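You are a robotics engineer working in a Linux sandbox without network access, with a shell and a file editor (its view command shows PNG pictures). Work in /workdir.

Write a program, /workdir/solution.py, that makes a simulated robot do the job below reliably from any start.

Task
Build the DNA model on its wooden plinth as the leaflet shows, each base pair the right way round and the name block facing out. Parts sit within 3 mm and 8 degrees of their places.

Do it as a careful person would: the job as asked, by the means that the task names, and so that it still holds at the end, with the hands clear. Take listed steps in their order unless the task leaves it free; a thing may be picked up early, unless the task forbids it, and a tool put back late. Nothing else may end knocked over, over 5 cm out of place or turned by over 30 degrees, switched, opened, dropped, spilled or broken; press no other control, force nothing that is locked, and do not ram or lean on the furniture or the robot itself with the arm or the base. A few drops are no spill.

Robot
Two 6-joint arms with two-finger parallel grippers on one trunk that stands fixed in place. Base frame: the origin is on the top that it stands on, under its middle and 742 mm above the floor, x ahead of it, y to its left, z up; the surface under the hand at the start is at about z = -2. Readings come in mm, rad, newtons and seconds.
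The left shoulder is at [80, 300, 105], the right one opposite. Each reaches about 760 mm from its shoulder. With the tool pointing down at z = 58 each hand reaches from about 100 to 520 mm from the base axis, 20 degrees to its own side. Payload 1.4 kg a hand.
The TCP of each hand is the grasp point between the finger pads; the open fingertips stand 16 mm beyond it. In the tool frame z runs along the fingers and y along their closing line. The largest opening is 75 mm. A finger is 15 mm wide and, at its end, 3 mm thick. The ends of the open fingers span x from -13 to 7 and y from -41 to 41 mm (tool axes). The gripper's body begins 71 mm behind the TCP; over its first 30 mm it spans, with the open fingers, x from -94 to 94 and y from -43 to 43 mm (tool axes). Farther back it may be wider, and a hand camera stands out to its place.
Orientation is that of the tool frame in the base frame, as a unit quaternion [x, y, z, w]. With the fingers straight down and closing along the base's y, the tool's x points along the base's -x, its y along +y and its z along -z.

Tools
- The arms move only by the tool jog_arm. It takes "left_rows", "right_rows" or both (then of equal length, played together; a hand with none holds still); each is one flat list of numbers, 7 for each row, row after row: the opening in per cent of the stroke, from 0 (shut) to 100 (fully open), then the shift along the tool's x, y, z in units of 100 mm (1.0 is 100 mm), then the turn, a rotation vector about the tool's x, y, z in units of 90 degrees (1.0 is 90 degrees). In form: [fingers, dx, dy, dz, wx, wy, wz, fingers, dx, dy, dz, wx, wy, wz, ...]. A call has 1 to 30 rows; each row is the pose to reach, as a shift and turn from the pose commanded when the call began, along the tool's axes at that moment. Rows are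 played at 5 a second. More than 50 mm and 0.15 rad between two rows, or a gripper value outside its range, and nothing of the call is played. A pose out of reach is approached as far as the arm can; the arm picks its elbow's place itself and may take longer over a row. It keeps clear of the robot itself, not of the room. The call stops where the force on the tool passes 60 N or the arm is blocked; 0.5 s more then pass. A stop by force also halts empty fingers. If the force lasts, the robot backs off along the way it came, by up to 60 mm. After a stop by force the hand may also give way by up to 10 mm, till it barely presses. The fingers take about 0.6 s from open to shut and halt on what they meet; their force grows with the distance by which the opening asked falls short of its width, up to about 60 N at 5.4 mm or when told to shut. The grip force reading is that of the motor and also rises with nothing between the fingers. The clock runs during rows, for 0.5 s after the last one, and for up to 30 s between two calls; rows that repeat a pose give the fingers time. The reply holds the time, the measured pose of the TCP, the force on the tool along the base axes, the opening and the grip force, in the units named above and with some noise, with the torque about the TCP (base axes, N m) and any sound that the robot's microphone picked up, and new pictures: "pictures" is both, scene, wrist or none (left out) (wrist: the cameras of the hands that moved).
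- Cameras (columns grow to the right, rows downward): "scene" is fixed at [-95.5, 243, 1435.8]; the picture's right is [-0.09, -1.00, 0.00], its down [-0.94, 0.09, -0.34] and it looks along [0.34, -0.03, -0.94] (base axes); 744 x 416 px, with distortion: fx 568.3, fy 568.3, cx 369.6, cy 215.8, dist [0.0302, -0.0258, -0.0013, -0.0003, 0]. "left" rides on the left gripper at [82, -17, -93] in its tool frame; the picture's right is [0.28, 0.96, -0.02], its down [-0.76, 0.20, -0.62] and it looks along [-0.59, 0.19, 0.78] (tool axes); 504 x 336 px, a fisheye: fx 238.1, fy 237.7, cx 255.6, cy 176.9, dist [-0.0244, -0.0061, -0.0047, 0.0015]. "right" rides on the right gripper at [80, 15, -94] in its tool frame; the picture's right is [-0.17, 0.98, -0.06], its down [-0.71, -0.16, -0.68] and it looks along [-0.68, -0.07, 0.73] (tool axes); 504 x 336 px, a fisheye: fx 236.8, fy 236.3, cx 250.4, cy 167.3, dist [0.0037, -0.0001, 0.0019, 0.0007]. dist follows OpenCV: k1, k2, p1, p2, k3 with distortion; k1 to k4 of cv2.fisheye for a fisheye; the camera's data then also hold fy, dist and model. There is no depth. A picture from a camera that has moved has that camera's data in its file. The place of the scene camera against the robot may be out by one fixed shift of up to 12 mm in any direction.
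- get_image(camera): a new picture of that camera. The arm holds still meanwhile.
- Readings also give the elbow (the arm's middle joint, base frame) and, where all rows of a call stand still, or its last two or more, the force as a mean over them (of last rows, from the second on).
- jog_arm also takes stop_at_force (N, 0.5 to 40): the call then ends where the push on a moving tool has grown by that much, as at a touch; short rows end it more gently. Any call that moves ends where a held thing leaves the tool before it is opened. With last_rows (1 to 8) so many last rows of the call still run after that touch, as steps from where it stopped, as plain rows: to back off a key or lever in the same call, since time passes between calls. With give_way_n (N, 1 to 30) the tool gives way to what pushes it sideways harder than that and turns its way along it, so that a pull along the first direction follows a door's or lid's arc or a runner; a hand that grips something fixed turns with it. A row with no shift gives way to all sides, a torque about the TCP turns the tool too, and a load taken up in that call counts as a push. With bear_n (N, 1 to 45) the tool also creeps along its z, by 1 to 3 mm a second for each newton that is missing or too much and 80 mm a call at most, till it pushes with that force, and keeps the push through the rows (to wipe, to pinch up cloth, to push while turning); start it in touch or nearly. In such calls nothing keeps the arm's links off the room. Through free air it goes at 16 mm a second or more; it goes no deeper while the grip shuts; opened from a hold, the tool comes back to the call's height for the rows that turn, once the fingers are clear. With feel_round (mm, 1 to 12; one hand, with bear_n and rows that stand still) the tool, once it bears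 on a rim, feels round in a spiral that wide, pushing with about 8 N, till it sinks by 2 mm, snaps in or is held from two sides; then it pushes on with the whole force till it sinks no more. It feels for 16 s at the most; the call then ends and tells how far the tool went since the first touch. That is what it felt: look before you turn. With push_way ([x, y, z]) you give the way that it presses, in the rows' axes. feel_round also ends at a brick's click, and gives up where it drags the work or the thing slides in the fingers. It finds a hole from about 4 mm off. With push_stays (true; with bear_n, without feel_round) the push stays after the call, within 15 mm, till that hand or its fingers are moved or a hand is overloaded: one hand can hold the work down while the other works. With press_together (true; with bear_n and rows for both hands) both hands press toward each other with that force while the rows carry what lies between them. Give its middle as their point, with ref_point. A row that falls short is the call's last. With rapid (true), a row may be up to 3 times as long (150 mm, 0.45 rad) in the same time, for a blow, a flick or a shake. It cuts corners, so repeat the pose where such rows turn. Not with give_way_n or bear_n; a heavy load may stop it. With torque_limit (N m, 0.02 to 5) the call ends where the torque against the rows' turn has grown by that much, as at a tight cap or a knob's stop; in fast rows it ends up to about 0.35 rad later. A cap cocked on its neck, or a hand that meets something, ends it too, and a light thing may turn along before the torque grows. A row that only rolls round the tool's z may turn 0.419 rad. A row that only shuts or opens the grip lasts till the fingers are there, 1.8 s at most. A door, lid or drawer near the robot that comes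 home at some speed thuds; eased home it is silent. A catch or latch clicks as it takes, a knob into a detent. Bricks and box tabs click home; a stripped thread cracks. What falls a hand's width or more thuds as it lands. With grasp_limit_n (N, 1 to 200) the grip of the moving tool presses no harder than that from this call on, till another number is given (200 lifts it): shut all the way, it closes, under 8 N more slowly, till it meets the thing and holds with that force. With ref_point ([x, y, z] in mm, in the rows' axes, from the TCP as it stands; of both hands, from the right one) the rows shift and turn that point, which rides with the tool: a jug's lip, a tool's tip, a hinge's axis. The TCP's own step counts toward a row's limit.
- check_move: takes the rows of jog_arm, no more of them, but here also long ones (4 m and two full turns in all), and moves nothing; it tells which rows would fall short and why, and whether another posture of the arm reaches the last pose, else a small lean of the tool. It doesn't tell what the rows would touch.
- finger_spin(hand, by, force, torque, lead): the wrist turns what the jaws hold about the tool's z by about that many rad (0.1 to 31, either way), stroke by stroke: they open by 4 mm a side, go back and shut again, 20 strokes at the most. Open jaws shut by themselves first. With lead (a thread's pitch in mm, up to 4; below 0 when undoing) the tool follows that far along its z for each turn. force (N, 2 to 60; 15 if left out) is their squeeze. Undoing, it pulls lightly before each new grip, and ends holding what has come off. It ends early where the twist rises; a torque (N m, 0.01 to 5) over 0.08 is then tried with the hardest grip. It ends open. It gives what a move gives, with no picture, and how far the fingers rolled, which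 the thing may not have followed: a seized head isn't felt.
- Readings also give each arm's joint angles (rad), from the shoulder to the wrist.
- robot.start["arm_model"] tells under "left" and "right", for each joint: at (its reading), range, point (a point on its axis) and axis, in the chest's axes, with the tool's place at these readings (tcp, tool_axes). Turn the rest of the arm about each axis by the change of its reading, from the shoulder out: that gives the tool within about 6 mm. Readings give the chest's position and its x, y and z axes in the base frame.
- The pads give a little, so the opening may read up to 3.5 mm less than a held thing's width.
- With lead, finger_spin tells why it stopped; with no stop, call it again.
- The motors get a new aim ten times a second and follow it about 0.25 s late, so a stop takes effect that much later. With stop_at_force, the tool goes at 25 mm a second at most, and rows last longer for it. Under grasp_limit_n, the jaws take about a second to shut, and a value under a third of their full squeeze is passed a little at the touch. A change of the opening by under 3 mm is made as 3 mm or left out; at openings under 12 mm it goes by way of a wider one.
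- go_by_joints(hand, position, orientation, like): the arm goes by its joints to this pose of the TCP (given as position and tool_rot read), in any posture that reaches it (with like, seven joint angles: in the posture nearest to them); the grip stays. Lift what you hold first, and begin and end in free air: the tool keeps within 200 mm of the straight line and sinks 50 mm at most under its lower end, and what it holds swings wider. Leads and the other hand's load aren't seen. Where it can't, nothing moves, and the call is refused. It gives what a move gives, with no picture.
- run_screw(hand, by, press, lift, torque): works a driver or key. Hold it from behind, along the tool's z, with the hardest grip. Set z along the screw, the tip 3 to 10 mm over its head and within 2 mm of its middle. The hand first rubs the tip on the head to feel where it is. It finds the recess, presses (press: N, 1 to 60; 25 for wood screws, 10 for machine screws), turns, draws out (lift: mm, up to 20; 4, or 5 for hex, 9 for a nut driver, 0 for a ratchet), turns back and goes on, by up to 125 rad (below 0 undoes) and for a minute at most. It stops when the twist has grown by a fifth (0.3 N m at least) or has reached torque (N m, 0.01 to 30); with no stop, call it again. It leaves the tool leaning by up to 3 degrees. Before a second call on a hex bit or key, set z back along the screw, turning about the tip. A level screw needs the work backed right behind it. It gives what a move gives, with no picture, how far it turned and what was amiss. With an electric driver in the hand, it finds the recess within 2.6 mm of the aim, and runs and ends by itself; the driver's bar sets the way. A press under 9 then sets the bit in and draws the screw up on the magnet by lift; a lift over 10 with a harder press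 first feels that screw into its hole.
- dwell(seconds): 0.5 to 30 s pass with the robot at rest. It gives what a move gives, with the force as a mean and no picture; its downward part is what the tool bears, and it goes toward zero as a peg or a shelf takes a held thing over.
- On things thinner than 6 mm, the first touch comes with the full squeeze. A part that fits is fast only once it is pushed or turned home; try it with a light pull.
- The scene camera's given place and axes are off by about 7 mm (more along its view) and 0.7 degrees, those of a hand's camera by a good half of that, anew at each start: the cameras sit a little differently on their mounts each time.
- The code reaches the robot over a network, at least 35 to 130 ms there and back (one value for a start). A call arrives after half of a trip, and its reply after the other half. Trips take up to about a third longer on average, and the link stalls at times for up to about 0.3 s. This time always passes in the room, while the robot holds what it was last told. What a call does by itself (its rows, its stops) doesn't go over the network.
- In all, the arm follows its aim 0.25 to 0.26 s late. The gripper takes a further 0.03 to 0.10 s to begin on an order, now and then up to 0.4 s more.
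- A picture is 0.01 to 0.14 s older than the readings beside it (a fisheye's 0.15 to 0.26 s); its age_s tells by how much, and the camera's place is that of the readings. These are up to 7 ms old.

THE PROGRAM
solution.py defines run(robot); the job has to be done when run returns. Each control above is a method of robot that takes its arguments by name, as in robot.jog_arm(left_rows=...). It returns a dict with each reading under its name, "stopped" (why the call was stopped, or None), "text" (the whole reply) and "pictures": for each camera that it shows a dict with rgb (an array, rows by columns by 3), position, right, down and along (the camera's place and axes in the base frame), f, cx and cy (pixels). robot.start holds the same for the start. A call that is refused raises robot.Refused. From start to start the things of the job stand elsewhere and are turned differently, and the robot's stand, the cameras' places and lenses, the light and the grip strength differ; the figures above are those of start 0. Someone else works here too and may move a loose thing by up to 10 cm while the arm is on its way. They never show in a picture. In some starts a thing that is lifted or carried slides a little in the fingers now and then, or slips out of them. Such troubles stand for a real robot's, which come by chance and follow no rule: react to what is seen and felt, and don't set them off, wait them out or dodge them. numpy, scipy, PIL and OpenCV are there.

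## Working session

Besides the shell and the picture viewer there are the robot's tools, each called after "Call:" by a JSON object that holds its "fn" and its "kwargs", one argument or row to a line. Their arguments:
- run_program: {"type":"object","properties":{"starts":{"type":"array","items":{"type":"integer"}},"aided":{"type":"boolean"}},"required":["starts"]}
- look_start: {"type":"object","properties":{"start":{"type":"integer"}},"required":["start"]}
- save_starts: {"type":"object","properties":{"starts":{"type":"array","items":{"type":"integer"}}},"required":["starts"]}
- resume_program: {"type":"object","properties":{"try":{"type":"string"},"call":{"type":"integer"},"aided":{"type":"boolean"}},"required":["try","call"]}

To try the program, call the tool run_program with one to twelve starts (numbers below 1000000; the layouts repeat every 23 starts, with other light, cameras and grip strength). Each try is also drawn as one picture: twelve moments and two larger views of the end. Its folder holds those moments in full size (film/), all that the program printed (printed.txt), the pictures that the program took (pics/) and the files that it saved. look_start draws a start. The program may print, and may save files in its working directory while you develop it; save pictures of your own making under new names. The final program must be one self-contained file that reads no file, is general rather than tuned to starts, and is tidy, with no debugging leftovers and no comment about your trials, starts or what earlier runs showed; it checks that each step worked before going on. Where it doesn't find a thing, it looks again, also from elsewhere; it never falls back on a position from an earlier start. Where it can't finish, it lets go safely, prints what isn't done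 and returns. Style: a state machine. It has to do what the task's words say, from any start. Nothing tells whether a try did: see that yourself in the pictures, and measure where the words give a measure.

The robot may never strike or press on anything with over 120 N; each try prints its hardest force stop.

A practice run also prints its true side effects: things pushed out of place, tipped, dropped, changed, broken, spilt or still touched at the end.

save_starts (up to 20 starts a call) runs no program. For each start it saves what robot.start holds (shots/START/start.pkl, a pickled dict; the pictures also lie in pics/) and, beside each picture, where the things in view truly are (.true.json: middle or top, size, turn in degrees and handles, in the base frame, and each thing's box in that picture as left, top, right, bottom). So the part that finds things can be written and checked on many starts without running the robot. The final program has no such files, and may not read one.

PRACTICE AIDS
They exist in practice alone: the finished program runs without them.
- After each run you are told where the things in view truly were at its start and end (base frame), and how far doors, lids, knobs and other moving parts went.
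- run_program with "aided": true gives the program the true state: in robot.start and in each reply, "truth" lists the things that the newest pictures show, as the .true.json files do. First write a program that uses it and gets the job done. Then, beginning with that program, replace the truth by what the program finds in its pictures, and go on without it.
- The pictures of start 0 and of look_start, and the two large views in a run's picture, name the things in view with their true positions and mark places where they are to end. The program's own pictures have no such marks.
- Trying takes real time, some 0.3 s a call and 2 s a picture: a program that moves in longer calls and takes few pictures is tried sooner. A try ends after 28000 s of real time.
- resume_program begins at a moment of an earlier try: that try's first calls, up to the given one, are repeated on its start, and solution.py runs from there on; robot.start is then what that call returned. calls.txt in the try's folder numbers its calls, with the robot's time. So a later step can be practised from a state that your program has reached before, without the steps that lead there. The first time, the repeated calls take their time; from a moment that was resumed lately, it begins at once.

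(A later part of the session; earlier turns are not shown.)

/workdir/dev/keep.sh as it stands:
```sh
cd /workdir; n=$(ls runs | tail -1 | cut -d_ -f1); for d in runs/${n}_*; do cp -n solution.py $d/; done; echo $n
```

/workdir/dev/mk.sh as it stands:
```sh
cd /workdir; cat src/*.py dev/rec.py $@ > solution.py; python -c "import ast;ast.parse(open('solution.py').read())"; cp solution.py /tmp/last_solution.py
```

Call:
{"fn": "run_program", "kwargs": {
  "starts": [310,311,312,313,314,315,316,317,318,319,320,321]
}}

```text
start 310: the program ran to its end; ended at 773 s after 363 calls; force stops 0; side effects: none; picture: runs/050_start310/film.png
truly, at the start (base frame, mm): model plinth middle [306.0, -232.0, 18.0], turned -94.0 degrees; name block middle [380.0, -599.0, 2.0], turned 5.0 degrees; backbone rung middle [216.0, -100.0, 5.0], turned -7.0 degrees; green and red base pair middle [123.0, -441.0, -3.0], turned 25.0 degrees; backbone rung middle [290.0, -19.0, 5.0], turned -24.0 degrees; green and red base pair middle [438.0, -469.0, -3.0], turned -179.0 degrees; backbone rung middle [189.0, -209.0, 5.0], turned 98.0 degrees; yellow and blue base pair middle [230.0, -519.0, -3.0], turned -178.0 degrees; backbone rung middle [272.0, 99.0, 5.0], turned 176.0 degrees; yellow and blue base pair middle [359.0, -521.0, -3.0], turned 171.0 degrees; backbone rung middle [419.0, -290.0, 5.0], turned -83.0 degrees; yellow and blue base pair middle [245.0, -408.0, -3.0], turned -159.0 degrees; backbone rung middle [465.0, 77.0, 5.0], turned -89.0 degrees; green and red base pair middle [280.0, -581.0, -3.0], turned -21.0 degrees; backbone rung middle [427.0, 322.0, 5.0], turned -2.0 degrees; green and red base pair middle [432.0, -422.0, -3.0],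 turned -7.0 degrees
truly, at the end (base frame, mm): model plinth middle [306.0, -232.0, 18.0], turned -94.0 degrees; name block middle [258.0, -229.0, 22.0], turned -94.0 degrees; backbone rung middle [306.0, -233.0, 82.0], turned -42.0 degrees; green and red base pair middle [306.0, -233.0, 169.0], turned 138.0 degrees; backbone rung middle [306.0, -233.0, 99.0], turned -5.0 degrees; green and red base pair middle [306.0, -233.0, 49.0], turned -114.0 degrees; backbone rung middle [307.0, -233.0, 65.0], turned 102.0 degrees; yellow and blue base pair middle [306.0, -233.0, 186.0], turned -6.0 degrees; backbone rung middle [307.0, -232.0, 133.0], turned 66.0 degrees; yellow and blue base pair middle [306.0, -233.0, 117.0], turned -149.0 degrees; backbone rung middle [306.0, -233.0, 48.0], turned -114.0 degrees; yellow and blue base pair middle [307.0, -233.0, 100.0], turned -6.0 degrees; backbone rung middle [306.0, -233.0, 151.0], turned -78.0 degrees; green and red base pair middle [306.0, -233.0, 152.0], turned 102.0 degrees; backbone rung middle [306.0, -233.0, 185.0], turned 174.0 degrees; green and red base pair middle [306.0, -233.0, 66.0], turned 102.0 degrees
The leaflet's strand is ATGGCTAAC.
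The model is built.

start 311: the program ran to its end; ended at 873 s after 416 calls; force stops 0; side effects: none; picture: runs/050_start311/film.png
truly, at the start (base frame, mm): model plinth middle [357.0, -66.0, 19.0], turned -98.0 degrees; name block middle [403.0, -441.0, 2.0], turned -9.0 degrees; backbone rung middle [126.0, -127.0, 5.0], turned -59.0 degrees; green and red base pair middle [224.0, -376.0, -3.0], turned 15.0 degrees; backbone rung middle [268.0, 92.0, 5.0], turned -154.0 degrees; green and red base pair middle [297.0, -243.0, -3.0], turned -2.0 degrees; backbone rung middle [239.0, 198.0, 5.0], turned -178.0 degrees; yellow and blue base pair middle [448.0, -267.0, -3.0], turned -163.0 degrees; backbone rung middle [195.0, 412.0, 5.0], turned 68.0 degrees; yellow and blue base pair middle [510.0, -133.0, -3.0], turned 19.0 degrees; backbone rung middle [497.0, -44.0, 5.0], turned -65.0 degrees; yellow and blue base pair middle [336.0, -207.0, -3.0], turned 178.0 degrees; backbone rung middle [386.0, 175.0, 5.0], turned 84.0 degrees; green and red base pair middle [447.0, -350.0, -3.0], turned 0.0 degrees; backbone rung middle [603.0, 200.0, 5.0], turned 156.0 degrees; green and red base pair middle [457.0, -222.0, -3.0], turned 8.0 degrees
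truly, at the end (base frame, mm): model plinth middle [357.0, -66.0, 19.0], turned -98.0 degrees; name block middle [306.0, -58.0, 23.0], turned -98.0 degrees; backbone rung middle [357.0, -65.0, 69.0], turned -83.0 degrees; green and red base pair middle [357.0, -65.0, 180.0], turned 134.0 degrees; backbone rung middle [357.0, -65.0, 50.0], turned -118.0 degrees; green and red base pair middle [357.0, -65.0, 143.0], turned -119.0 degrees; backbone rung middle [357.0, -65.0, 105.0], turned 169.0 degrees; yellow and blue base pair middle [357.0, -65.0, 125.0], turned -155.0 degrees; backbone rung middle [357.0, -66.0, 197.0], turned -11.0 degrees; yellow and blue base pair middle [357.0, -65.0, 107.0], turned -11.0 degrees; backbone rung middle [357.0, -65.0, 87.0], turned -46.0 degrees; yellow and blue base pair middle [357.0, -65.0, 88.0], turned -47.0 degrees; backbone rung middle [357.0, -65.0, 124.0], turned 25.0 degrees; green and red base pair middle [357.0, -65.0, 161.0], turned 97.0 degrees; backbone rung middle [357.0, -65.0, 160.0], turned 97.0 degrees; green and red base pair middle [357.0, -65.0, 70.0], turned 97.0 degrees
The leaflet's strand is ATGGCTAAC.
Setback: the A-T pair is not where it was
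The model is built.

start 312: the program ran to its end; ended at 837 s after 398 calls; force stops 0; side effects: none; picture: runs/050_start312/film.png
truly, at the start (base frame, mm): model plinth middle [241.0, 120.0, 19.0], turned 81.0 degrees; name block middle [346.0, -266.0, 1.0], turned -45.0 degrees; backbone rung middle [374.0, 252.0, 4.0], turned 0.0 degrees; green and red base pair middle [262.0, -92.0, -5.0], turned -177.0 degrees; backbone rung middle [264.0, 282.0, 4.0], turned -92.0 degrees; green and red base pair middle [382.0, -150.0, -5.0], turned -178.0 degrees; backbone rung middle [309.0, 421.0, 4.0], turned -22.0 degrees; yellow and blue base pair middle [118.0, -63.0, -5.0], turned 177.0 degrees; backbone rung middle [375.0, 521.0, 4.0], turned -16.0 degrees; yellow and blue base pair middle [391.0, 74.0, -5.0], turned -35.0 degrees; backbone rung middle [445.0, 146.0, 4.0], turned 146.0 degrees; yellow and blue base pair middle [177.0, -140.0, -5.0], turned 7.0 degrees; backbone rung middle [497.0, 330.0, 4.0], turned -3.0 degrees; green and red base pair middle [407.0, -192.0, -5.0], turned 0.0 degrees; backbone rung middle [609.0, 378.0, 4.0], turned 142.0 degrees; green and red base pair middle [394.0, 0.0, -5.0], turned -9.0 degrees
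truly, at the end (base frame, mm): model plinth middle [241.0, 120.0, 19.0], turned 81.0 degrees; name block middle [297.0, 111.0, 23.0], turned 81.0 degrees; backbone rung middle [241.0, 120.0, 72.0], turned -83.0 degrees; green and red base pair middle [242.0, 120.0, 190.0], turned -47.0 degrees; backbone rung middle [242.0, 119.0, 52.0], turned -119.0 degrees; green and red base pair middle [241.0, 119.0, 171.0], turned -82.0 degrees; backbone rung middle [241.0, 120.0, 130.0], turned -155.0 degrees; yellow and blue base pair middle [242.0, 119.0, 93.0], turned 133.0 degrees; backbone rung middle [241.0, 120.0, 150.0], turned -119.0 degrees; yellow and blue base pair middle [242.0, 120.0, 132.0], turned 25.0 degrees; backbone rung middle [241.0, 119.0, 91.0], turned 133.0 degrees; yellow and blue base pair middle [241.0, 119.0, 112.0], turned 169.0 degrees; backbone rung middle [241.0, 120.0, 111.0], turned -11.0 degrees; green and red base pair middle [242.0, 119.0, 151.0], turned 61.0 degrees; backbone rung middle [242.0, 120.0, 189.0], turned 134.0 degrees; green and red base pair middle [241.0, 119.0, 73.0], turned -83.0 degrees
The leaflet's strand is ATGGCTAAC.
Setback: the arm was stopped: stopped in row 5 (left hand): the held thing left the tool; the commanded pose is now the measured one
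Setback: the arm was stopped: stopped in row 5 (left hand): the held thing left the tool; the commanded pose is now the measured one
Setback: the arm was stopped: stopped in row 6 (left hand): the held thing left the tool; the commanded pose is now the measured one
The model is built.

start 313: the program ran to its end; ended at 836 s after 378 calls; force stops 0; side effects: none; picture: runs/050_start313/film.png
truly, at the start (base frame, mm): model plinth middle [334.0, 230.0, 20.0], turned -90.0 degrees; name block middle [245.0, -184.0, 5.0], turned 7.0 degrees; backbone rung middle [182.0, 264.0, 8.0], turned -80.0 degrees; backbone rung middle [220.0, 388.0, 8.0], turned -146.0 degrees; green and red base pair middle [422.0, -17.0, 0.0], turned -168.0 degrees; backbone rung middle [334.0, 475.0, 8.0], turned 83.0 degrees; yellow and blue base pair middle [286.0, -15.0, 0.0], turned 150.0 degrees; backbone rung middle [462.0, 684.0, 8.0], turned -17.0 degrees; yellow and blue base pair middle [322.0, 96.0, 0.0], turned 6.0 degrees; backbone rung middle [445.0, 253.0, 8.0], turned -87.0 degrees; yellow and blue base pair middle [277.0, -65.0, 0.0], turned -11.0 degrees; backbone rung middle [271.0, 642.0, 8.0], turned -136.0 degrees; backbone rung middle [454.0, 525.0, 8.0], turned 29.0 degrees; green and red base pair middle [416.0, 45.0, 0.0], turned -6.0 degrees; backbone rung middle [418.0, 613.0, 8.0], turned 13.0 degrees; green and red base pair middle [207.0, 142.0, 0.0], turned 1.0 degrees
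truly, at the end (base frame, mm): model plinth middle [334.0, 230.0, 20.0], turned -90.0 degrees; name block middle [284.0, 231.0, 25.0], turned -90.0 degrees; backbone rung middle [333.0, 230.0, 68.0], turned -73.0 degrees; green and red base pair middle [333.0, 231.0, 156.0], turned 107.0 degrees; backbone rung middle [333.0, 231.0, 85.0], turned 142.0 degrees; green and red base pair middle [333.0, 231.0, 173.0], turned 143.0 degrees; backbone rung middle [333.0, 231.0, 103.0], turned -2.0 degrees; yellow and blue base pair middle [333.0, 231.0, 121.0], turned -146.0 degrees; backbone rung middle [333.0, 231.0, 172.0], turned -37.0 degrees; yellow and blue base pair middle [333.0, 231.0, 87.0], turned -38.0 degrees; backbone rung middle [334.0, 231.0, 51.0], turned -110.0 degrees; yellow and blue base pair middle [333.0, 231.0, 104.0], turned -2.0 degrees; backbone rung middle [333.0, 231.0, 137.0], turned 71.0 degrees; green and red base pair middle [333.0, 231.0, 69.0], turned 107.0 degrees; backbone rung middle [333.0, 231.0, 120.0], turned 34.0 degrees; green and red base pair middle [333.0, 231.0, 139.0], turned -109.0 degrees
The leaflet's strand is ATGGCTAAC.
Setback: the arm was stopped: stopped in row 13 (left hand): the held thing left the tool; the commanded pose is now the measured one
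The model is built.

start 314: the program ran to its end; ended at 713 s after 257 calls; force stops 0; side effects: none; picture: runs/050_start314/film.png
truly, at the start (base frame, mm): model plinth middle [244.0, 171.0, 16.0], turned -86.0 degrees; name block middle [386.0, -198.0, 0.0], turned 15.0 degrees; backbone rung middle [96.0, 444.0, 3.0], turned 3.0 degrees; green and red base pair middle [233.0, 23.0, -6.0], turned -169.0 degrees; backbone rung middle [279.0, 381.0, 3.0], turned -23.0 degrees; green and red base pair middle [248.0, -158.0, -6.0], turned 27.0 degrees; backbone rung middle [402.0, 666.0, 3.0], turned -122.0 degrees; yellow and blue base pair middle [366.0, -124.0, -6.0], turned -175.0 degrees; backbone rung middle [183.0, 588.0, 3.0], turned 119.0 degrees; yellow and blue base pair middle [381.0, 34.0, -6.0], turned -16.0 degrees; backbone rung middle [389.0, 145.0, 3.0], turned -61.0 degrees; yellow and blue base pair middle [332.0, 3.0, -6.0], turned 175.0 degrees; backbone rung middle [411.0, 337.0, 3.0], turned -114.0 degrees; green and red base pair middle [148.0, -46.0, -6.0], turned -3.0 degrees; backbone rung middle [516.0, 434.0, 3.0], turned 17.0 degrees; green and red base pair middle [376.0, -37.0, -6.0], turned 10.0 degrees
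truly, at the end (base frame, mm): model plinth middle [249.0, 194.0, 16.0], turned -86.0 degrees; name block middle [88.0, -116.0, 0.0], turned 34.0 degrees; backbone rung middle [96.0, 444.0, 3.0], turned 3.0 degrees; green and red base pair middle [233.0, 23.0, -6.0], turned -169.0 degrees; backbone rung middle [279.0, 381.0, 3.0], turned -23.0 degrees; green and red base pair middle [248.0, -158.0, -6.0], turned 27.0 degrees; backbone rung middle [402.0, 666.0, 3.0], turned -122.0 degrees; yellow and blue base pair middle [366.0, -124.0, -6.0], turned -175.0 degrees; backbone rung middle [183.0, 588.0, 3.0], turned 119.0 degrees; yellow and blue base pair middle [381.0, 34.0, -6.0], turned -16.0 degrees; backbone rung middle [389.0, 145.0, 3.0], turned -61.0 degrees; yellow and blue base pair middle [333.0, 9.0, -6.0], turned 177.0 degrees; backbone rung middle [411.0, 337.0, 3.0], turned -114.0 degrees; green and red base pair middle [148.0, -44.0, -6.0], turned -3.0 degrees; backbone rung middle [516.0, 434.0, 3.0], turned 17.0 degrees; green and red base pair middle [376.0, -37.0, -6.0], turned 10.0 degrees
The leaflet's strand is ATGGCTAAC.
Setback: the jaws did not shut on the name block
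Setback: the jaws did not shut on the name block
Setback: the name block is not where it was
Setback: the name block is not where it was
Setback: the spot for the name block is no longer free
Setback: the name block is not where it was
Setback: the jaws did not shut on the name block
Setback: the name block is not where it was
Setback: the name block is not where it was
Setback: the name block is not where it was
Setback: the name block is not where it was
Not done: name block is not in; rung 1 is not in; base pair 1 is not in; rung 2 is not in; base pair 2 is not in; rung 3 is not in; base pair 3 is not in; rung 4 is not in; base pair 4 is not in; rung 5 is not in; base pair 5 is not in; rung 6 is not in; base pair 6 is not in; rung 7 is not in; base pair 7 is not in; rung 8 is not in; base pair 8 is not in; rung 9 is not in; base pair 9 is not in; cap is not in.

start 315: the program ran to its end; ended at 855 s after 404 calls; force stops 0; side effects: none; picture: runs/050_start315/film.png
truly, at the start (base frame, mm): model plinth middle [276.0, 209.0, 26.0], turned -99.0 degrees; name block middle [427.0, -181.0, 9.0], turned 111.0 degrees; backbone rung middle [319.0, 330.0, 12.0], turned -4.0 degrees; green and red base pair middle [170.0, -103.0, 3.0], turned 126.0 degrees; backbone rung middle [324.0, 440.0, 12.0], turned -22.0 degrees; green and red base pair middle [392.0, -28.0, 3.0], turned 167.0 degrees; backbone rung middle [304.0, 560.0, 12.0], turned -77.0 degrees; yellow and blue base pair middle [259.0, 101.0, 3.0], turned -10.0 degrees; backbone rung middle [280.0, 691.0, 12.0], turned 139.0 degrees; yellow and blue base pair middle [309.0, -58.0, 3.0], turned 175.0 degrees; backbone rung middle [502.0, 329.0, 12.0], turned -45.0 degrees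; yellow and blue base pair middle [277.0, 36.0, 3.0], turned 176.0 degrees; backbone rung middle [497.0, 424.0, 12.0], turned -15.0 degrees; green and red base pair middle [428.0, 69.0, 3.0], turned 180.0 degrees; backbone rung middle [549.0, 570.0, 12.0], turned 61.0 degrees; green and red base pair middle [392.0, 25.0, 3.0], turned -2.0 degrees
truly, at the end (base frame, mm): model plinth middle [276.0, 209.0, 26.0], turned -99.0 degrees; name block middle [220.0, 218.0, 31.0], turned -99.0 degrees; backbone rung middle [276.0, 209.0, 61.0], turned -119.0 degrees; green and red base pair middle [275.0, 209.0, 182.0], turned 97.0 degrees; backbone rung middle [276.0, 209.0, 81.0], turned -83.0 degrees; green and red base pair middle [275.0, 210.0, 162.0], turned -119.0 degrees; backbone rung middle [276.0, 209.0, 121.0], turned 169.0 degrees; yellow and blue base pair middle [275.0, 209.0, 102.0], turned -47.0 degrees; backbone rung middle [275.0, 209.0, 180.0], turned 97.0 degrees; yellow and blue base pair middle [275.0, 210.0, 222.0], turned -11.0 degrees; backbone rung middle [276.0, 209.0, 101.0], turned -47.0 degrees; yellow and blue base pair middle [275.0, 209.0, 122.0], turned -11.0 degrees; backbone rung middle [275.0, 209.0, 141.0], turned 25.0 degrees; green and red base pair middle [276.0, 209.0, 82.0], turned 97.0 degrees; backbone rung middle [275.0, 209.0, 200.0], turned -47.0 degrees; green and red base pair middle [275.0, 209.0, 202.0], turned 133.0 degrees
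The leaflet's strand is ATGGCTAAC.
The model is built.

start 316: the program ran to its end; ended at 868 s after 398 calls; force stops 0; side effects: none; picture: runs/050_start316/film.png
truly, at the start (base frame, mm): model plinth middle [256.0, 236.0, 20.0], turned -62.0 degrees; name block middle [419.0, -92.0, 3.0], turned 6.0 degrees; backbone rung middle [188.0, 342.0, 7.0], turned 3.0 degrees; green and red base pair middle [312.0, 2.0, -2.0], turned -177.0 degrees; backbone rung middle [176.0, 451.0, 7.0], turned 14.0 degrees; green and red base pair middle [94.0, 121.0, -2.0], turned 42.0 degrees; yellow and blue base pair middle [400.0, -41.0, -2.0], turned -172.0 degrees; backbone rung middle [74.0, 667.0, 7.0], turned 168.0 degrees; yellow and blue base pair middle [398.0, 120.0, -2.0], turned 8.0 degrees; backbone rung middle [378.0, 314.0, 7.0], turned 116.0 degrees; yellow and blue base pair middle [357.0, 50.0, -2.0], turned 177.0 degrees; backbone rung middle [446.0, 443.0, 7.0], turned -178.0 degrees; green and red base pair middle [274.0, -140.0, -2.0], turned 0.0 degrees; backbone rung middle [387.0, 524.0, 7.0], turned 14.0 degrees; green and red base pair middle [255.0, 87.0, -2.0], turned -15.0 degrees; backbone rung middle [359.0, 702.0, 7.0], turned 17.0 degrees
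truly, at the end (base frame, mm): model plinth middle [256.0, 236.0, 20.0], turned -62.0 degrees; name block middle [209.0, 211.0, 25.0], turned -62.0 degrees; backbone rung middle [256.0, 236.0, 73.0], turned -45.0 degrees; green and red base pair middle [256.0, 237.0, 169.0], turned 134.0 degrees; backbone rung middle [256.0, 236.0, 92.0], turned -9.0 degrees; green and red base pair middle [256.0, 236.0, 74.0], turned 135.0 degrees; backbone rung middle [256.0, 237.0, 130.0], turned -118.0 degrees; yellow and blue base pair middle [256.0, 237.0, 207.0], turned 26.0 degrees; backbone rung middle [256.0, 237.0, 168.0], turned -46.0 degrees; yellow and blue base pair middle [256.0, 236.0, 93.0], turned -9.0 degrees; backbone rung middle [256.0, 236.0, 54.0], turned 98.0 degrees; yellow and blue base pair middle [256.0, 236.0, 131.0], turned -118.0 degrees; backbone rung middle [256.0, 236.0, 111.0], turned -154.0 degrees; green and red base pair middle [256.0, 237.0, 188.0], turned 170.0 degrees; backbone rung middle [256.0, 237.0, 149.0], turned -82.0 degrees; green and red base pair middle [256.0, 236.0, 55.0], turned -82.0 degrees
The leaflet's strand is ATGGCTAAC.
Setback: the G-C pair is not where it was
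Setback: the A-T pair is not where it was
The model is built.

start 317: the program ran to its end; ended at 776 s after 366 calls; force stops 0; side effects: none; picture: runs/050_start317/film.png
truly, at the start (base frame, mm): model plinth middle [328.0, -108.0, 20.0], turned -88.0 degrees; name block middle [464.0, -427.0, 3.0], turned 27.0 degrees; backbone rung middle [184.0, 10.0, 6.0], turned -70.0 degrees; green and red base pair middle [176.0, -277.0, -2.0], turned 9.0 degrees; backbone rung middle [474.0, -60.0, 6.0], turned 155.0 degrees; green and red base pair middle [172.0, -216.0, -2.0], turned 2.0 degrees; backbone rung middle [321.0, 13.0, 6.0], turned 172.0 degrees; yellow and blue base pair middle [501.0, -353.0, -2.0], turned -172.0 degrees; backbone rung middle [333.0, 365.0, 6.0], turned -84.0 degrees; yellow and blue base pair middle [439.0, -217.0, -2.0], turned -126.0 degrees; backbone rung middle [462.0, 43.0, 6.0], turned -3.0 degrees; yellow and blue base pair middle [237.0, -399.0, -2.0], turned -180.0 degrees; backbone rung middle [368.0, 162.0, 6.0], turned 31.0 degrees; green and red base pair middle [295.0, -235.0, -2.0], turned 174.0 degrees; backbone rung middle [187.0, 204.0, 6.0], turned 178.0 degrees; green and red base pair middle [402.0, -390.0, -2.0], turned 3.0 degrees
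truly, at the end (base frame, mm): model plinth middle [328.0, -108.0, 20.0], turned -88.0 degrees; name block middle [273.0, -111.0, 25.0], turned -88.0 degrees; backbone rung middle [328.0, -108.0, 72.0], turned -72.0 degrees; green and red base pair middle [328.0, -109.0, 187.0], turned 145.0 degrees; backbone rung middle [328.0, -109.0, 91.0], turned 144.0 degrees; green and red base pair middle [328.0, -109.0, 74.0], turned 108.0 degrees; backbone rung middle [328.0, -108.0, 53.0], turned 72.0 degrees; yellow and blue base pair middle [328.0, -109.0, 206.0], turned 1.0 degrees; backbone rung middle [328.0, -109.0, 186.0], turned 145.0 degrees; yellow and blue base pair middle [328.0, -109.0, 93.0], turned -36.0 degrees; backbone rung middle [328.0, -109.0, 110.0], turned 0.0 degrees; yellow and blue base pair middle [328.0, -109.0, 130.0], turned -143.0 degrees; backbone rung middle [328.0, -109.0, 129.0], turned 36.0 degrees; green and red base pair middle [328.0, -108.0, 55.0], turned -108.0 degrees; backbone rung middle [328.0, -109.0, 148.0], turned 72.0 degrees; green and red base pair middle [329.0, -109.0, 168.0], turned 108.0 degrees
The leaflet's strand is ATGGCTAAC.
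The model is built.

start 318: the program ran to its end; ended at 799 s after 361 calls; force stops 0; side effects: none; picture: runs/050_start318/film.png
truly, at the start (base frame, mm): model plinth middle [275.0, 252.0, 22.0], turned -85.0 degrees; name block middle [254.0, -143.0, 4.0], turned 19.0 degrees; backbone rung middle [232.0, 366.0, 8.0], turned 3.0 degrees; green and red base pair middle [238.0, 81.0, -1.0], turned 14.0 degrees; backbone rung middle [213.0, 461.0, 8.0], turned 17.0 degrees; green and red base pair middle [244.0, 12.0, -1.0], turned -178.0 degrees; backbone rung middle [43.0, 487.0, 8.0], turned 12.0 degrees; yellow and blue base pair middle [268.0, 138.0, -1.0], turned -7.0 degrees; backbone rung middle [213.0, 603.0, 8.0], turned 179.0 degrees; yellow and blue base pair middle [288.0, -83.0, -1.0], turned -179.0 degrees; backbone rung middle [414.0, 340.0, 8.0], turned 12.0 degrees; yellow and blue base pair middle [141.0, -26.0, -1.0], turned -148.0 degrees; backbone rung middle [403.0, 455.0, 8.0], turned 14.0 degrees; green and red base pair middle [377.0, -28.0, -1.0], turned -17.0 degrees; backbone rung middle [387.0, 535.0, 8.0], turned -13.0 degrees; green and red base pair middle [399.0, 113.0, -1.0], turned 1.0 degrees
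truly, at the end (base frame, mm): model plinth middle [275.0, 252.0, 22.0], turned -85.0 degrees; name block middle [220.0, 247.0, 26.0], turned -85.0 degrees; backbone rung middle [275.0, 252.0, 75.0], turned -69.0 degrees; green and red base pair middle [275.0, 253.0, 174.0], turned 111.0 degrees; backbone rung middle [275.0, 253.0, 95.0], turned -33.0 degrees; green and red base pair middle [274.0, 252.0, 76.0], turned 111.0 degrees; backbone rung middle [275.0, 253.0, 172.0], turned -69.0 degrees; yellow and blue base pair middle [275.0, 253.0, 96.0], turned -33.0 degrees; backbone rung middle [275.0, 253.0, 153.0], turned 75.0 degrees; yellow and blue base pair middle [274.0, 253.0, 135.0], turned -141.0 degrees; backbone rung middle [275.0, 252.0, 56.0], turned 75.0 degrees; yellow and blue base pair middle [275.0, 253.0, 213.0], turned 3.0 degrees; backbone rung middle [275.0, 253.0, 114.0], turned 3.0 degrees; green and red base pair middle [275.0, 253.0, 193.0], turned 147.0 degrees; backbone rung middle [275.0, 253.0, 133.0], turned -141.0 degrees; green and red base pair middle [275.0, 253.0, 154.0], turned -105.0 degrees
The leaflet's strand is ATGGCTAAC.
Setback: the G-C pair is not where it was
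The model is built.

start 319: the program ran to its end; ended at 912 s after 411 calls; force stops 0; side effects: none; picture: runs/050_start319/film.png
truly, at the start (base frame, mm): model plinth middle [308.0, -142.0, 18.0], turned -86.0 degrees; name block middle [394.0, -469.0, 2.0], turned -12.0 degrees; backbone rung middle [302.0, -13.0, 5.0], turned 14.0 degrees; green and red base pair middle [298.0, -324.0, -4.0], turned 7.0 degrees; backbone rung middle [285.0, 83.0, 5.0], turned 12.0 degrees; green and red base pair middle [315.0, -509.0, -4.0], turned 21.0 degrees; backbone rung middle [299.0, 183.0, 5.0], turned 27.0 degrees; yellow and blue base pair middle [296.0, -388.0, -4.0], turned -10.0 degrees; backbone rung middle [573.0, 187.0, 5.0], turned 119.0 degrees; yellow and blue base pair middle [290.0, -282.0, -4.0], turned 175.0 degrees; backbone rung middle [461.0, -95.0, 5.0], turned -51.0 degrees; yellow and blue base pair middle [252.0, -422.0, -4.0], turned 172.0 degrees; backbone rung middle [448.0, 9.0, 5.0], turned -171.0 degrees; green and red base pair middle [443.0, -441.0, -4.0], turned -12.0 degrees; backbone rung middle [402.0, 361.0, 5.0], turned 134.0 degrees; green and red base pair middle [415.0, -335.0, -4.0], turned 6.0 degrees
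truly, at the end (base frame, mm): model plinth middle [308.0, -142.0, 18.0], turned -87.0 degrees; name block middle [257.0, -145.0, 22.0], turned -87.0 degrees; backbone rung middle [308.0, -142.0, 49.0], turned 73.0 degrees; green and red base pair middle [308.0, -142.0, 68.0], turned 109.0 degrees; backbone rung middle [308.0, -142.0, 102.0], turned 1.0 degrees; green and red base pair middle [308.0, -142.0, 50.0], turned -107.0 degrees; backbone rung middle [309.0, -143.0, 156.0], turned -71.0 degrees; yellow and blue base pair middle [308.0, -142.0, 86.0], turned -35.0 degrees; backbone rung middle [309.0, -143.0, 174.0], turned 145.0 degrees; yellow and blue base pair middle [308.0, -142.0, 104.0], turned 1.0 degrees; backbone rung middle [308.0, -142.0, 67.0], turned -71.0 degrees; yellow and blue base pair middle [309.0, -143.0, 193.0], turned 1.0 degrees; backbone rung middle [309.0, -142.0, 120.0], turned -143.0 degrees; green and red base pair middle [309.0, -143.0, 175.0], turned 145.0 degrees; backbone rung middle [309.0, -143.0, 192.0], turned 1.0 degrees; green and red base pair middle [309.0, -142.0, 139.0], turned -107.0 degrees
The leaflet's strand is ATGGCTAAC.
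Setback: the A-T pair is not where it was
Setback: the arm was stopped: stopped in row 25 (right hand): the held thing left the tool; the commanded pose is now the measured one
The model is built.

start 320: the program ran to its end; ended at 801 s after 374 calls; force stops 0; side effects: none; picture: runs/050_start320/film.png
truly, at the start (base frame, mm): model plinth middle [304.0, 191.0, 22.0], turned -96.0 degrees; name block middle [456.0, -157.0, 4.0], turned -23.0 degrees; backbone rung middle [189.0, 348.0, 8.0], turned -118.0 degrees; green and red base pair middle [146.0, 28.0, -2.0], turned -18.0 degrees; backbone rung middle [438.0, 718.0, 8.0], turned -166.0 degrees; green and red base pair middle [402.0, -57.0, -2.0], turned -164.0 degrees; backbone rung middle [354.0, 483.0, 8.0], turned 31.0 degrees; yellow and blue base pair middle [266.0, 55.0, -2.0], turned 5.0 degrees; backbone rung middle [152.0, 469.0, 8.0], turned -2.0 degrees; yellow and blue base pair middle [436.0, -92.0, -2.0], turned 13.0 degrees; backbone rung middle [414.0, 319.0, 8.0], turned -154.0 degrees; yellow and blue base pair middle [418.0, 7.0, -2.0], turned -8.0 degrees; backbone rung middle [464.0, 153.0, 8.0], turned 122.0 degrees; green and red base pair middle [408.0, 73.0, -2.0], turned -11.0 degrees; backbone rung middle [603.0, 443.0, 8.0], turned -69.0 degrees; green and red base pair middle [290.0, 0.0, -2.0], turned -177.0 degrees
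truly, at the end (base frame, mm): model plinth middle [304.0, 191.0, 22.0], turned -96.0 degrees; name block middle [248.0, 197.0, 27.0], turned -96.0 degrees; backbone rung middle [304.0, 191.0, 96.0], turned 136.0 degrees; green and red base pair middle [304.0, 191.0, 176.0], turned 100.0 degrees; backbone rung middle [304.0, 191.0, 194.0], turned 136.0 degrees; green and red base pair middle [305.0, 191.0, 156.0], turned -117.0 degrees; backbone rung middle [304.0, 191.0, 115.0], turned -8.0 degrees; yellow and blue base pair middle [304.0, 191.0, 97.0], turned -44.0 degrees; backbone rung middle [304.0, 191.0, 135.0], turned -153.0 degrees; yellow and blue base pair middle [304.0, 192.0, 216.0], turned -8.0 degrees; backbone rung middle [304.0, 191.0, 56.0], turned -116.0 degrees; yellow and blue base pair middle [304.0, 191.0, 137.0], turned -153.0 degrees; backbone rung middle [304.0, 191.0, 76.0], turned 100.0 degrees; green and red base pair middle [304.0, 191.0, 58.0], turned -116.0 degrees; backbone rung middle [304.0, 191.0, 175.0], turned -80.0 degrees; green and red base pair middle [304.0, 191.0, 77.0], turned 100.0 degrees
The leaflet's strand is ATGGCTAAC.
The model is built.

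start 321: the program ran to its end; ended at 1077 s after 466 calls; force stops 0; side effects: none; picture: runs/050_start321/film.png
truly, at the start (base frame, mm): model plinth middle [370.0, 276.0, 25.0], turned -98.0 degrees; name block middle [349.0, -140.0, 9.0], turned -39.0 degrees; backbone rung middle [204.0, 327.0, 12.0], turned -9.0 degrees; green and red base pair middle [196.0, -43.0, 4.0], turned -34.0 degrees; backbone rung middle [214.0, 398.0, 12.0], turned -12.0 degrees; green and red base pair middle [242.0, -131.0, 4.0], turned 24.0 degrees; backbone rung middle [223.0, 549.0, 12.0], turned 133.0 degrees; yellow and blue base pair middle [344.0, -53.0, 4.0], turned 178.0 degrees; backbone rung middle [240.0, 700.0, 12.0], turned 17.0 degrees; yellow and blue base pair middle [469.0, 67.0, 4.0], turned 176.0 degrees; backbone rung middle [624.0, 489.0, 12.0], turned 64.0 degrees; yellow and blue base pair middle [202.0, 176.0, 4.0], turned -160.0 degrees; backbone rung middle [489.0, 441.0, 12.0], turned -8.0 degrees; green and red base pair middle [221.0, 91.0, 4.0], turned -143.0 degrees; backbone rung middle [433.0, 572.0, 12.0], turned 112.0 degrees; green and red base pair middle [416.0, 129.0, 4.0], turned 156.0 degrees
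truly, at the end (base frame, mm): model plinth middle [370.0, 276.0, 25.0], turned -98.0 degrees; name block middle [321.0, 282.0, 29.0], turned -97.0 degrees; backbone rung middle [370.0, 276.0, 55.0], turned -118.0 degrees; green and red base pair middle [370.0, 275.0, 144.0], turned -118.0 degrees; backbone rung middle [370.0, 276.0, 72.0], turned -82.0 degrees; green and red base pair middle [370.0, 275.0, 179.0], turned 135.0 degrees; backbone rung middle [370.0, 276.0, 90.0], turned 134.0 degrees; yellow and blue base pair middle [370.0, 275.0, 126.0], turned -154.0 degrees; backbone rung middle [370.0, 275.0, 142.0], turned 62.0 degrees; backbone rung middle [370.0, 276.0, 195.0], turned -9.0 degrees; backbone rung middle [370.0, 275.0, 107.0], turned -10.0 degrees; backbone rung middle [370.0, 275.0, 125.0], turned 26.0 degrees; backbone rung middle [370.0, 275.0, 160.0], turned -81.0 degrees; green and red base pair middle [370.0, 275.0, 161.0], turned 98.0 degrees; backbone rung middle [370.0, 276.0, 177.0], turned -45.0 degrees; yellow and blue base pair middle [370.0, 276.0, 196.0], turned -9.0 degrees
The leaflet's strand is ATGGCTAAC.
Setback: the arm was stopped: stopped in row 22 (left hand): the held thing left the tool; the commanded pose is now the measured one
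Setback: the arm was stopped: stopped in row 10 (left hand): the held thing left the tool; the commanded pose is now the measured one
Setback: the arm was stopped: stopped in row 15 (left hand): the held thing left the tool; the commanded pose is now the measured one
The model is built.
```

View /workdir/runs/050_start314/film.png

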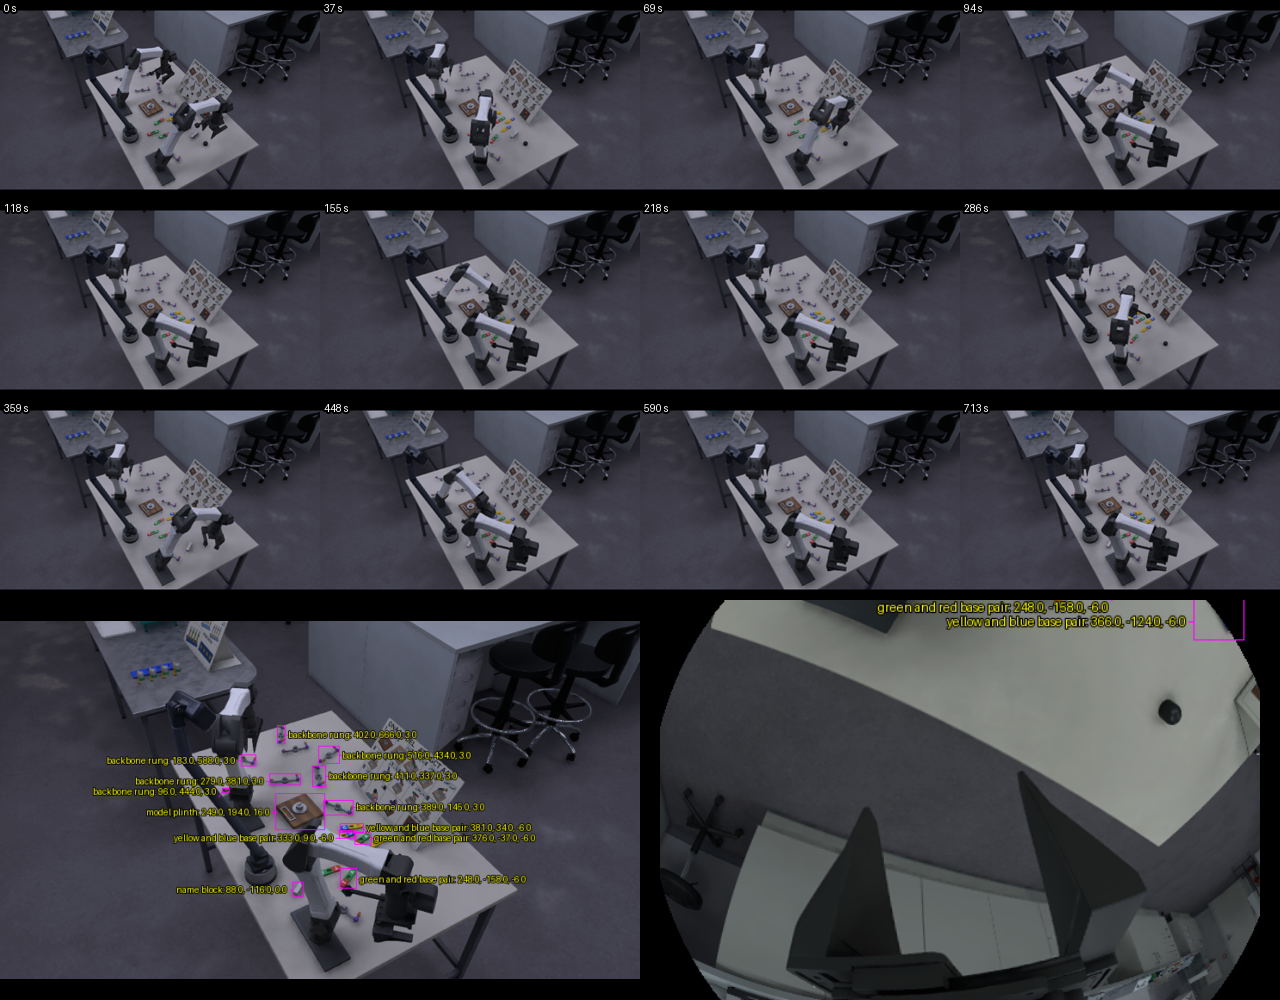

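```bash
cd /workdir && cp /tmp/final_v5.py /tmp/last_solution.py; sh dev/keep.sh; sh dev/mk.sh; ls runs/050_start314/pics | grep png | head -50 | tr '\n' ' '; sed -n 1,45p runs/050_start314/calls.txt | cut -c1-150
```

```text
050
000_left.png 000_right.png 000_scene.png 003_left.png 003_right.png 004_left.png 004_right.png 006_left.png 006_right.png 007_left.png 007_right.png 009_left.png 009_right.png 013_right.png 016_right.png 019_right.png 022_right.png 024_right.png 027_right.png 029_right.png 034_right.png 039_right.png 044_left.png 046_left.png 047_left.png 049_left.png 050_left.png 054_left.png 060_right.png 063_right.png 065_right.png 068_right.png 073_left.png 074_left.png 075_left.png 079_left.png 081_left.png 084_left.png 089_right.png 091_right.png 094_right.png 098_left.png 101_left.png 103_left.png 108_right.png 111_right.png 113_right.png 118_left.png 120_left.png 125_right.png 1 1.7 s go_by_joints
2 2.5 s go_by_joints
3 4.8 s jog_arm
4 9.1 s jog_arm
5 11.9 s jog_arm
6 18.8 s jog_arm
7 29.5 s jog_arm
8 37.4 s check_move
9 40.9 s jog_arm
10 47.1 s check_move
11 52.5 s jog_arm
12 54.8 s check_move
13 57.7 s jog_arm
14 58.4 s check_move
15 61.0 s jog_arm
16 61.7 s check_move
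17 63.4 s jog_arm
18 64.9 s check_move
19 68.6 s jog_arm
20 71.0 s jog_arm
21 72.6 s jog_arm
22 74.2 s jog_arm
23 74.3 s check_move
24 77.1 s jog_arm
25 80.4 s jog_arm
26 81.3 s jog_arm
27 82.5 s jog_arm
28 84.0 s jog_arm
29 86.3 s check_move
30 89.6 s jog_arm
31 89.8 s check_move
32 93.8 s jog_arm
33 97.0 s jog_arm
34 99.9 s jog_arm
35 102.6 s jog_arm
36 105.5 s jog_arm
37 108.4 s jog_arm
38 109.8 s jog_arm
39 111.5 s jog_arm
40 113.9 s check_move
41 117.7 s jog_arm
42 117.8 s check_move
43 123.5 s jog_arm
44 127.5 s check_move
45 130.1 s jog_arm
```

Call:
{"fn": "run_program", "kwargs": {
  "starts": [314],
  "aided": true
}}

```text
start 314: the program ran to its end; ended at 1235 s after 520 calls; force stops 0; side effects: none; picture: runs/051_start314/film.png
truly, at the start (base frame, mm): model plinth middle [244.0, 171.0, 16.0], turned -86.0 degrees; name block middle [386.0, -198.0, 0.0], turned 15.0 degrees; backbone rung middle [96.0, 444.0, 3.0], turned 3.0 degrees; green and red base pair middle [233.0, 23.0, -6.0], turned -169.0 degrees; backbone rung middle [279.0, 381.0, 3.0], turned -23.0 degrees; green and red base pair middle [248.0, -158.0, -6.0], turned 27.0 degrees; backbone rung middle [402.0, 666.0, 3.0], turned -122.0 degrees; yellow and blue base pair middle [366.0, -124.0, -6.0], turned -175.0 degrees; backbone rung middle [183.0, 588.0, 3.0], turned 119.0 degrees; yellow and blue base pair middle [381.0, 34.0, -6.0], turned -16.0 degrees; backbone rung middle [389.0, 145.0, 3.0], turned -61.0 degrees; yellow and blue base pair middle [332.0, 3.0, -6.0], turned 175.0 degrees; backbone rung middle [411.0, 337.0, 3.0], turned -114.0 degrees; green and red base pair middle [148.0, -46.0, -6.0], turned -3.0 degrees; backbone rung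 middle [516.0, 434.0, 3.0], turned 17.0 degrees; green and red base pair middle [376.0, -37.0, -6.0], turned 10.0 degrees
truly, at the end (base frame, mm): model plinth middle [244.0, 171.0, 16.0], turned -86.0 degrees; name block middle [194.0, 167.0, 20.0], turned -86.0 degrees; backbone rung middle [244.0, 171.0, 154.0], turned 110.0 degrees; green and red base pair middle [244.0, 170.0, 48.0], turned -104.0 degrees; backbone rung middle [244.0, 171.0, 83.0], turned -31.0 degrees; green and red base pair middle [244.0, 171.0, 156.0], turned 110.0 degrees; backbone rung middle [244.0, 171.0, 172.0], turned 147.0 degrees; yellow and blue base pair middle [244.0, 171.0, 102.0], turned 4.0 degrees; backbone rung middle [244.0, 171.0, 101.0], turned 4.0 degrees; yellow and blue base pair middle [244.0, 171.0, 84.0], turned -31.0 degrees; backbone rung middle [244.0, 171.0, 65.0], turned -67.0 degrees; yellow and blue base pair middle [244.0, 171.0, 120.0], turned -141.0 degrees; backbone rung middle [244.0, 171.0, 47.0], turned -105.0 degrees; green and red base pair middle [244.0, 171.0, 174.0], turned 147.0 degrees; backbone rung middle [244.0, 171.0, 136.0], turned -105.0 degrees; green and red base pair middle [244.0, 170.0, 138.0], turned -105.0 degrees
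91 moves 12 setbacks; Not done: rung 9 is not in; base pair 9 is not in; cap is not in.
```

```bash
cd /workdir; sh dev/keep.sh; wc -l runs/051_start314/trace.txt; head -90 runs/051_start314/trace.txt | cut -c1-170
```

```text
051
880 runs/051_start314/trace.txt
  [3] LOSE rung [368. 128. -23.] 1 
  [4] LOSE A-T pair [267.  56. -21.] 1 
  [4] LOSE G-C pair [370.  27. -21.] 2 
  [4] LOSE rung [442. 174. -21.] 1 
  [4] LOSE G-C pair [425.  56. -21.] 2 
  [4] LOSE A-T pair [414. -18. -21.] 2 
  [4] LOSE G-C pair [473. -62. -21.] 2 
  [4] LOSE cap [ 427. -289.  -21.] 2 
  [6] LOSE A-T pair [ 199. -181.  -17.] 2 
  [6] LOSE G-C pair [ 324. -155.  -17.] 2 
  [6] LOSE A-T pair [341. -65. -17.] 3 
  [6] LOSE A-T pair [197.   7. -17.] 2 
  [6] LOSE G-C pair [298. -21. -17.] 3 
  [7] LOSE cap [ 438. -288.  -16.] 3 
  [7] LOSE A-T pair [ 160. -121.  -16.] 2 
  [7] LOSE A-T pair [105. -58. -16.] 1 
  [7] LOSE rung [366. 122. -16.] 3 
  [7] leaflet [497.85   1.3   -0.1    1.09] 0.56 
  [7] block guess [ 412.5  -185.5   -15.99] 0.00 1.42 
  [7] block guess [  69.   -668.5   -15.99] 0.00 -1.70 
  [7] block guess [ 10.5  201.5  -15.99] 0.00 0.50 
  [7] block guess [  33.   -691.    -15.99] 0.00 -1.04 
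  [7] block guess [ 397.5  -188.5   -15.99] 0.00 -0.42 
  [7] block guess [ 91.5  213.5  -15.99] 0.00 1.57 
  [9] leaflet [564.05  50.87  -0.1    1.07] 0.64 
  [9] title [0 3 2 2 1 3 0 0 1] [0.86 0.83 0.91 0.9  0.93 0.92 0.89 0.87 0.94] [0.66 0.62 0.12 0.08 0.12 0.7  0.63 0.65 0.12] 
The leaflet's strand is ATGGCTAAC.
  [9] SEARCH ['rung', 'name block'] 
  [11] ADD rung [438. 168. -15.] 0.01 
  [11] LOSE G-C pair [351.   7. -15.] 4 
  [11] block guess [ 423.   -193.    -15.46] 0.00 3.29 
  [11] block guess [ 214.5  -442.    -15.46] 0.00 -0.62 
  [11] block guess [ 217.5  -457.    -15.46] 0.00 -1.24 
  [11] block guess [ 397.5  -182.5   -15.46] 0.00 -0.65 
  [11] SEARCH ['name block'] 
  TEXT 12 right hand would fall short: row 6, 7, 8, 9, 10, 11, 12, 13, 14, 15, 16, 17, 18, 19, 20, 21, 22, 23, 24 (row 6: the arm would meet the robot's body; short by 10
  [16] ADD rung [365. 121. -14.] 0.24 
  [16] ADD rung [ 113. -274.  -16.] 0.11 
  [16] ADD A-T pair [198.   7. -15.] 0.07 
  [16] ADD A-T pair [107. -58. -16.] 0.01 
  [16] ADD A-T pair [ 161. -120.  -15.] 0.01 
  [16] ADD A-T pair [339. -65. -15.] 0.07 
  [16] ADD A-T pair [ 200. -180.  -15.] 0.01 
  [16] ADD G-C pair [350.   7. -15.] 0.06 
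  [16] ADD G-C pair [297. -21. -15.] 0.01 
  [16] LOSE A-T pair [270.  51. -15.] 3 
  [16] LOSE A-T pair [178. -15. -15.] 3 
  [16] LOSE A-T pair [234. -77. -15.] 3 
  [16] LOSE G-C pair [371.  24. -15.] 3 
  [16] LOSE G-C pair [423.  54. -15.] 3 
  [16] LOSE rung [438. 167. -15.] 1 
  [16] LOSE A-T pair [ 273. -136.  -15.] 3 
  [16] LOSE A-T pair [414. -20. -15.] 4 
  [16] LOSE G-C pair [472. -62. -15.] 3 
  [16] LOSE rung [ 186. -233.  -15.] 3 
  [16] block guess [ 421.5  -193.    -15.19] 0.00 1.60 
  [16] block guess [ 216.   -442.    -15.19] 0.00 -1.91 
  [16] block guess [ 217.5  -457.    -15.19] 0.00 -0.93 
  [16] block guess [ 396.   -182.5   -15.19] 0.00 -1.79 
  [16] block guess [ 204.   -415.    -15.19] 0.00 -2.05 
  [16] SEARCH ['G-C pair', 'name block'] 
  [20] ADD plinth [294. 204. -19.] 0.62 
  [20] ADD rung [ 189. -231.  -15.] 0.05 
  [20] ADD rung [440. 169. -15.] 0.07 
  [20] ADD A-T pair [ 275. -136.  -15.] 0.07 
  [20] ADD A-T pair [414. -20. -14.] 0.06 
  [20] ADD A-T pair [236. -77. -15.] 0.15 
  [20] ADD A-T pair [181. -14. -15.] 0.11 
  [20] ADD A-T pair [271.  51. -15.] 0.02 
  [20] ADD G-C pair [471. -62. -14.] 0.03 
  [20] ADD G-C pair [371.  24. -15.] 0.03 
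  [20] ADD G-C pair [424.  53. -15.] 0.01 
  [20] LOSE A-T pair [340. -65. -15.] 1 
  [20] LOSE A-T pair [ 200. -179.  -15.] 1 
  [20] LOSE G-C pair [297. -21. -15.] 1 
  [20] LOSE G-C pair [350.   7. -15.] 1 
  [20] LOSE A-T pair [ 161. -120.  -15.] 1 
  [20] LOSE A-T pair [198.   6. -15.] 1 
  [20] LOSE A-T pair [107. -58. -15.] 1 
  [20] LOSE rung [365. 121. -15.] 1 
  [20] block guess [ 420.   -191.5   -14.68] 0.00 2.42 
  [20] block guess [ 217.5  -455.5   -14.68] 0.00 -0.99 
  [20] block guess [ 216.   -440.5   -14.68] 0.00 -1.92 
  [20] block guess [ 394.5  -178.    -14.68] 0.00 -2.37 
  [20] block guess [  75.   -163.    -14.68] 0.00 -2.40 
  [20] block guess [ 202.5  -413.5   -14.68] 0.00 -2.37 
  [20] SEARCH ['name block'] 
  [22] block guess [ 420.   -190.    -14.42] 0.00 2.72 
  [22] block guess [ 216.   -439.    -14.42] 0.00 -1.57 
  [22] block guess [ 217.5  -454.    -14.42] 0.00 -0.95 
```

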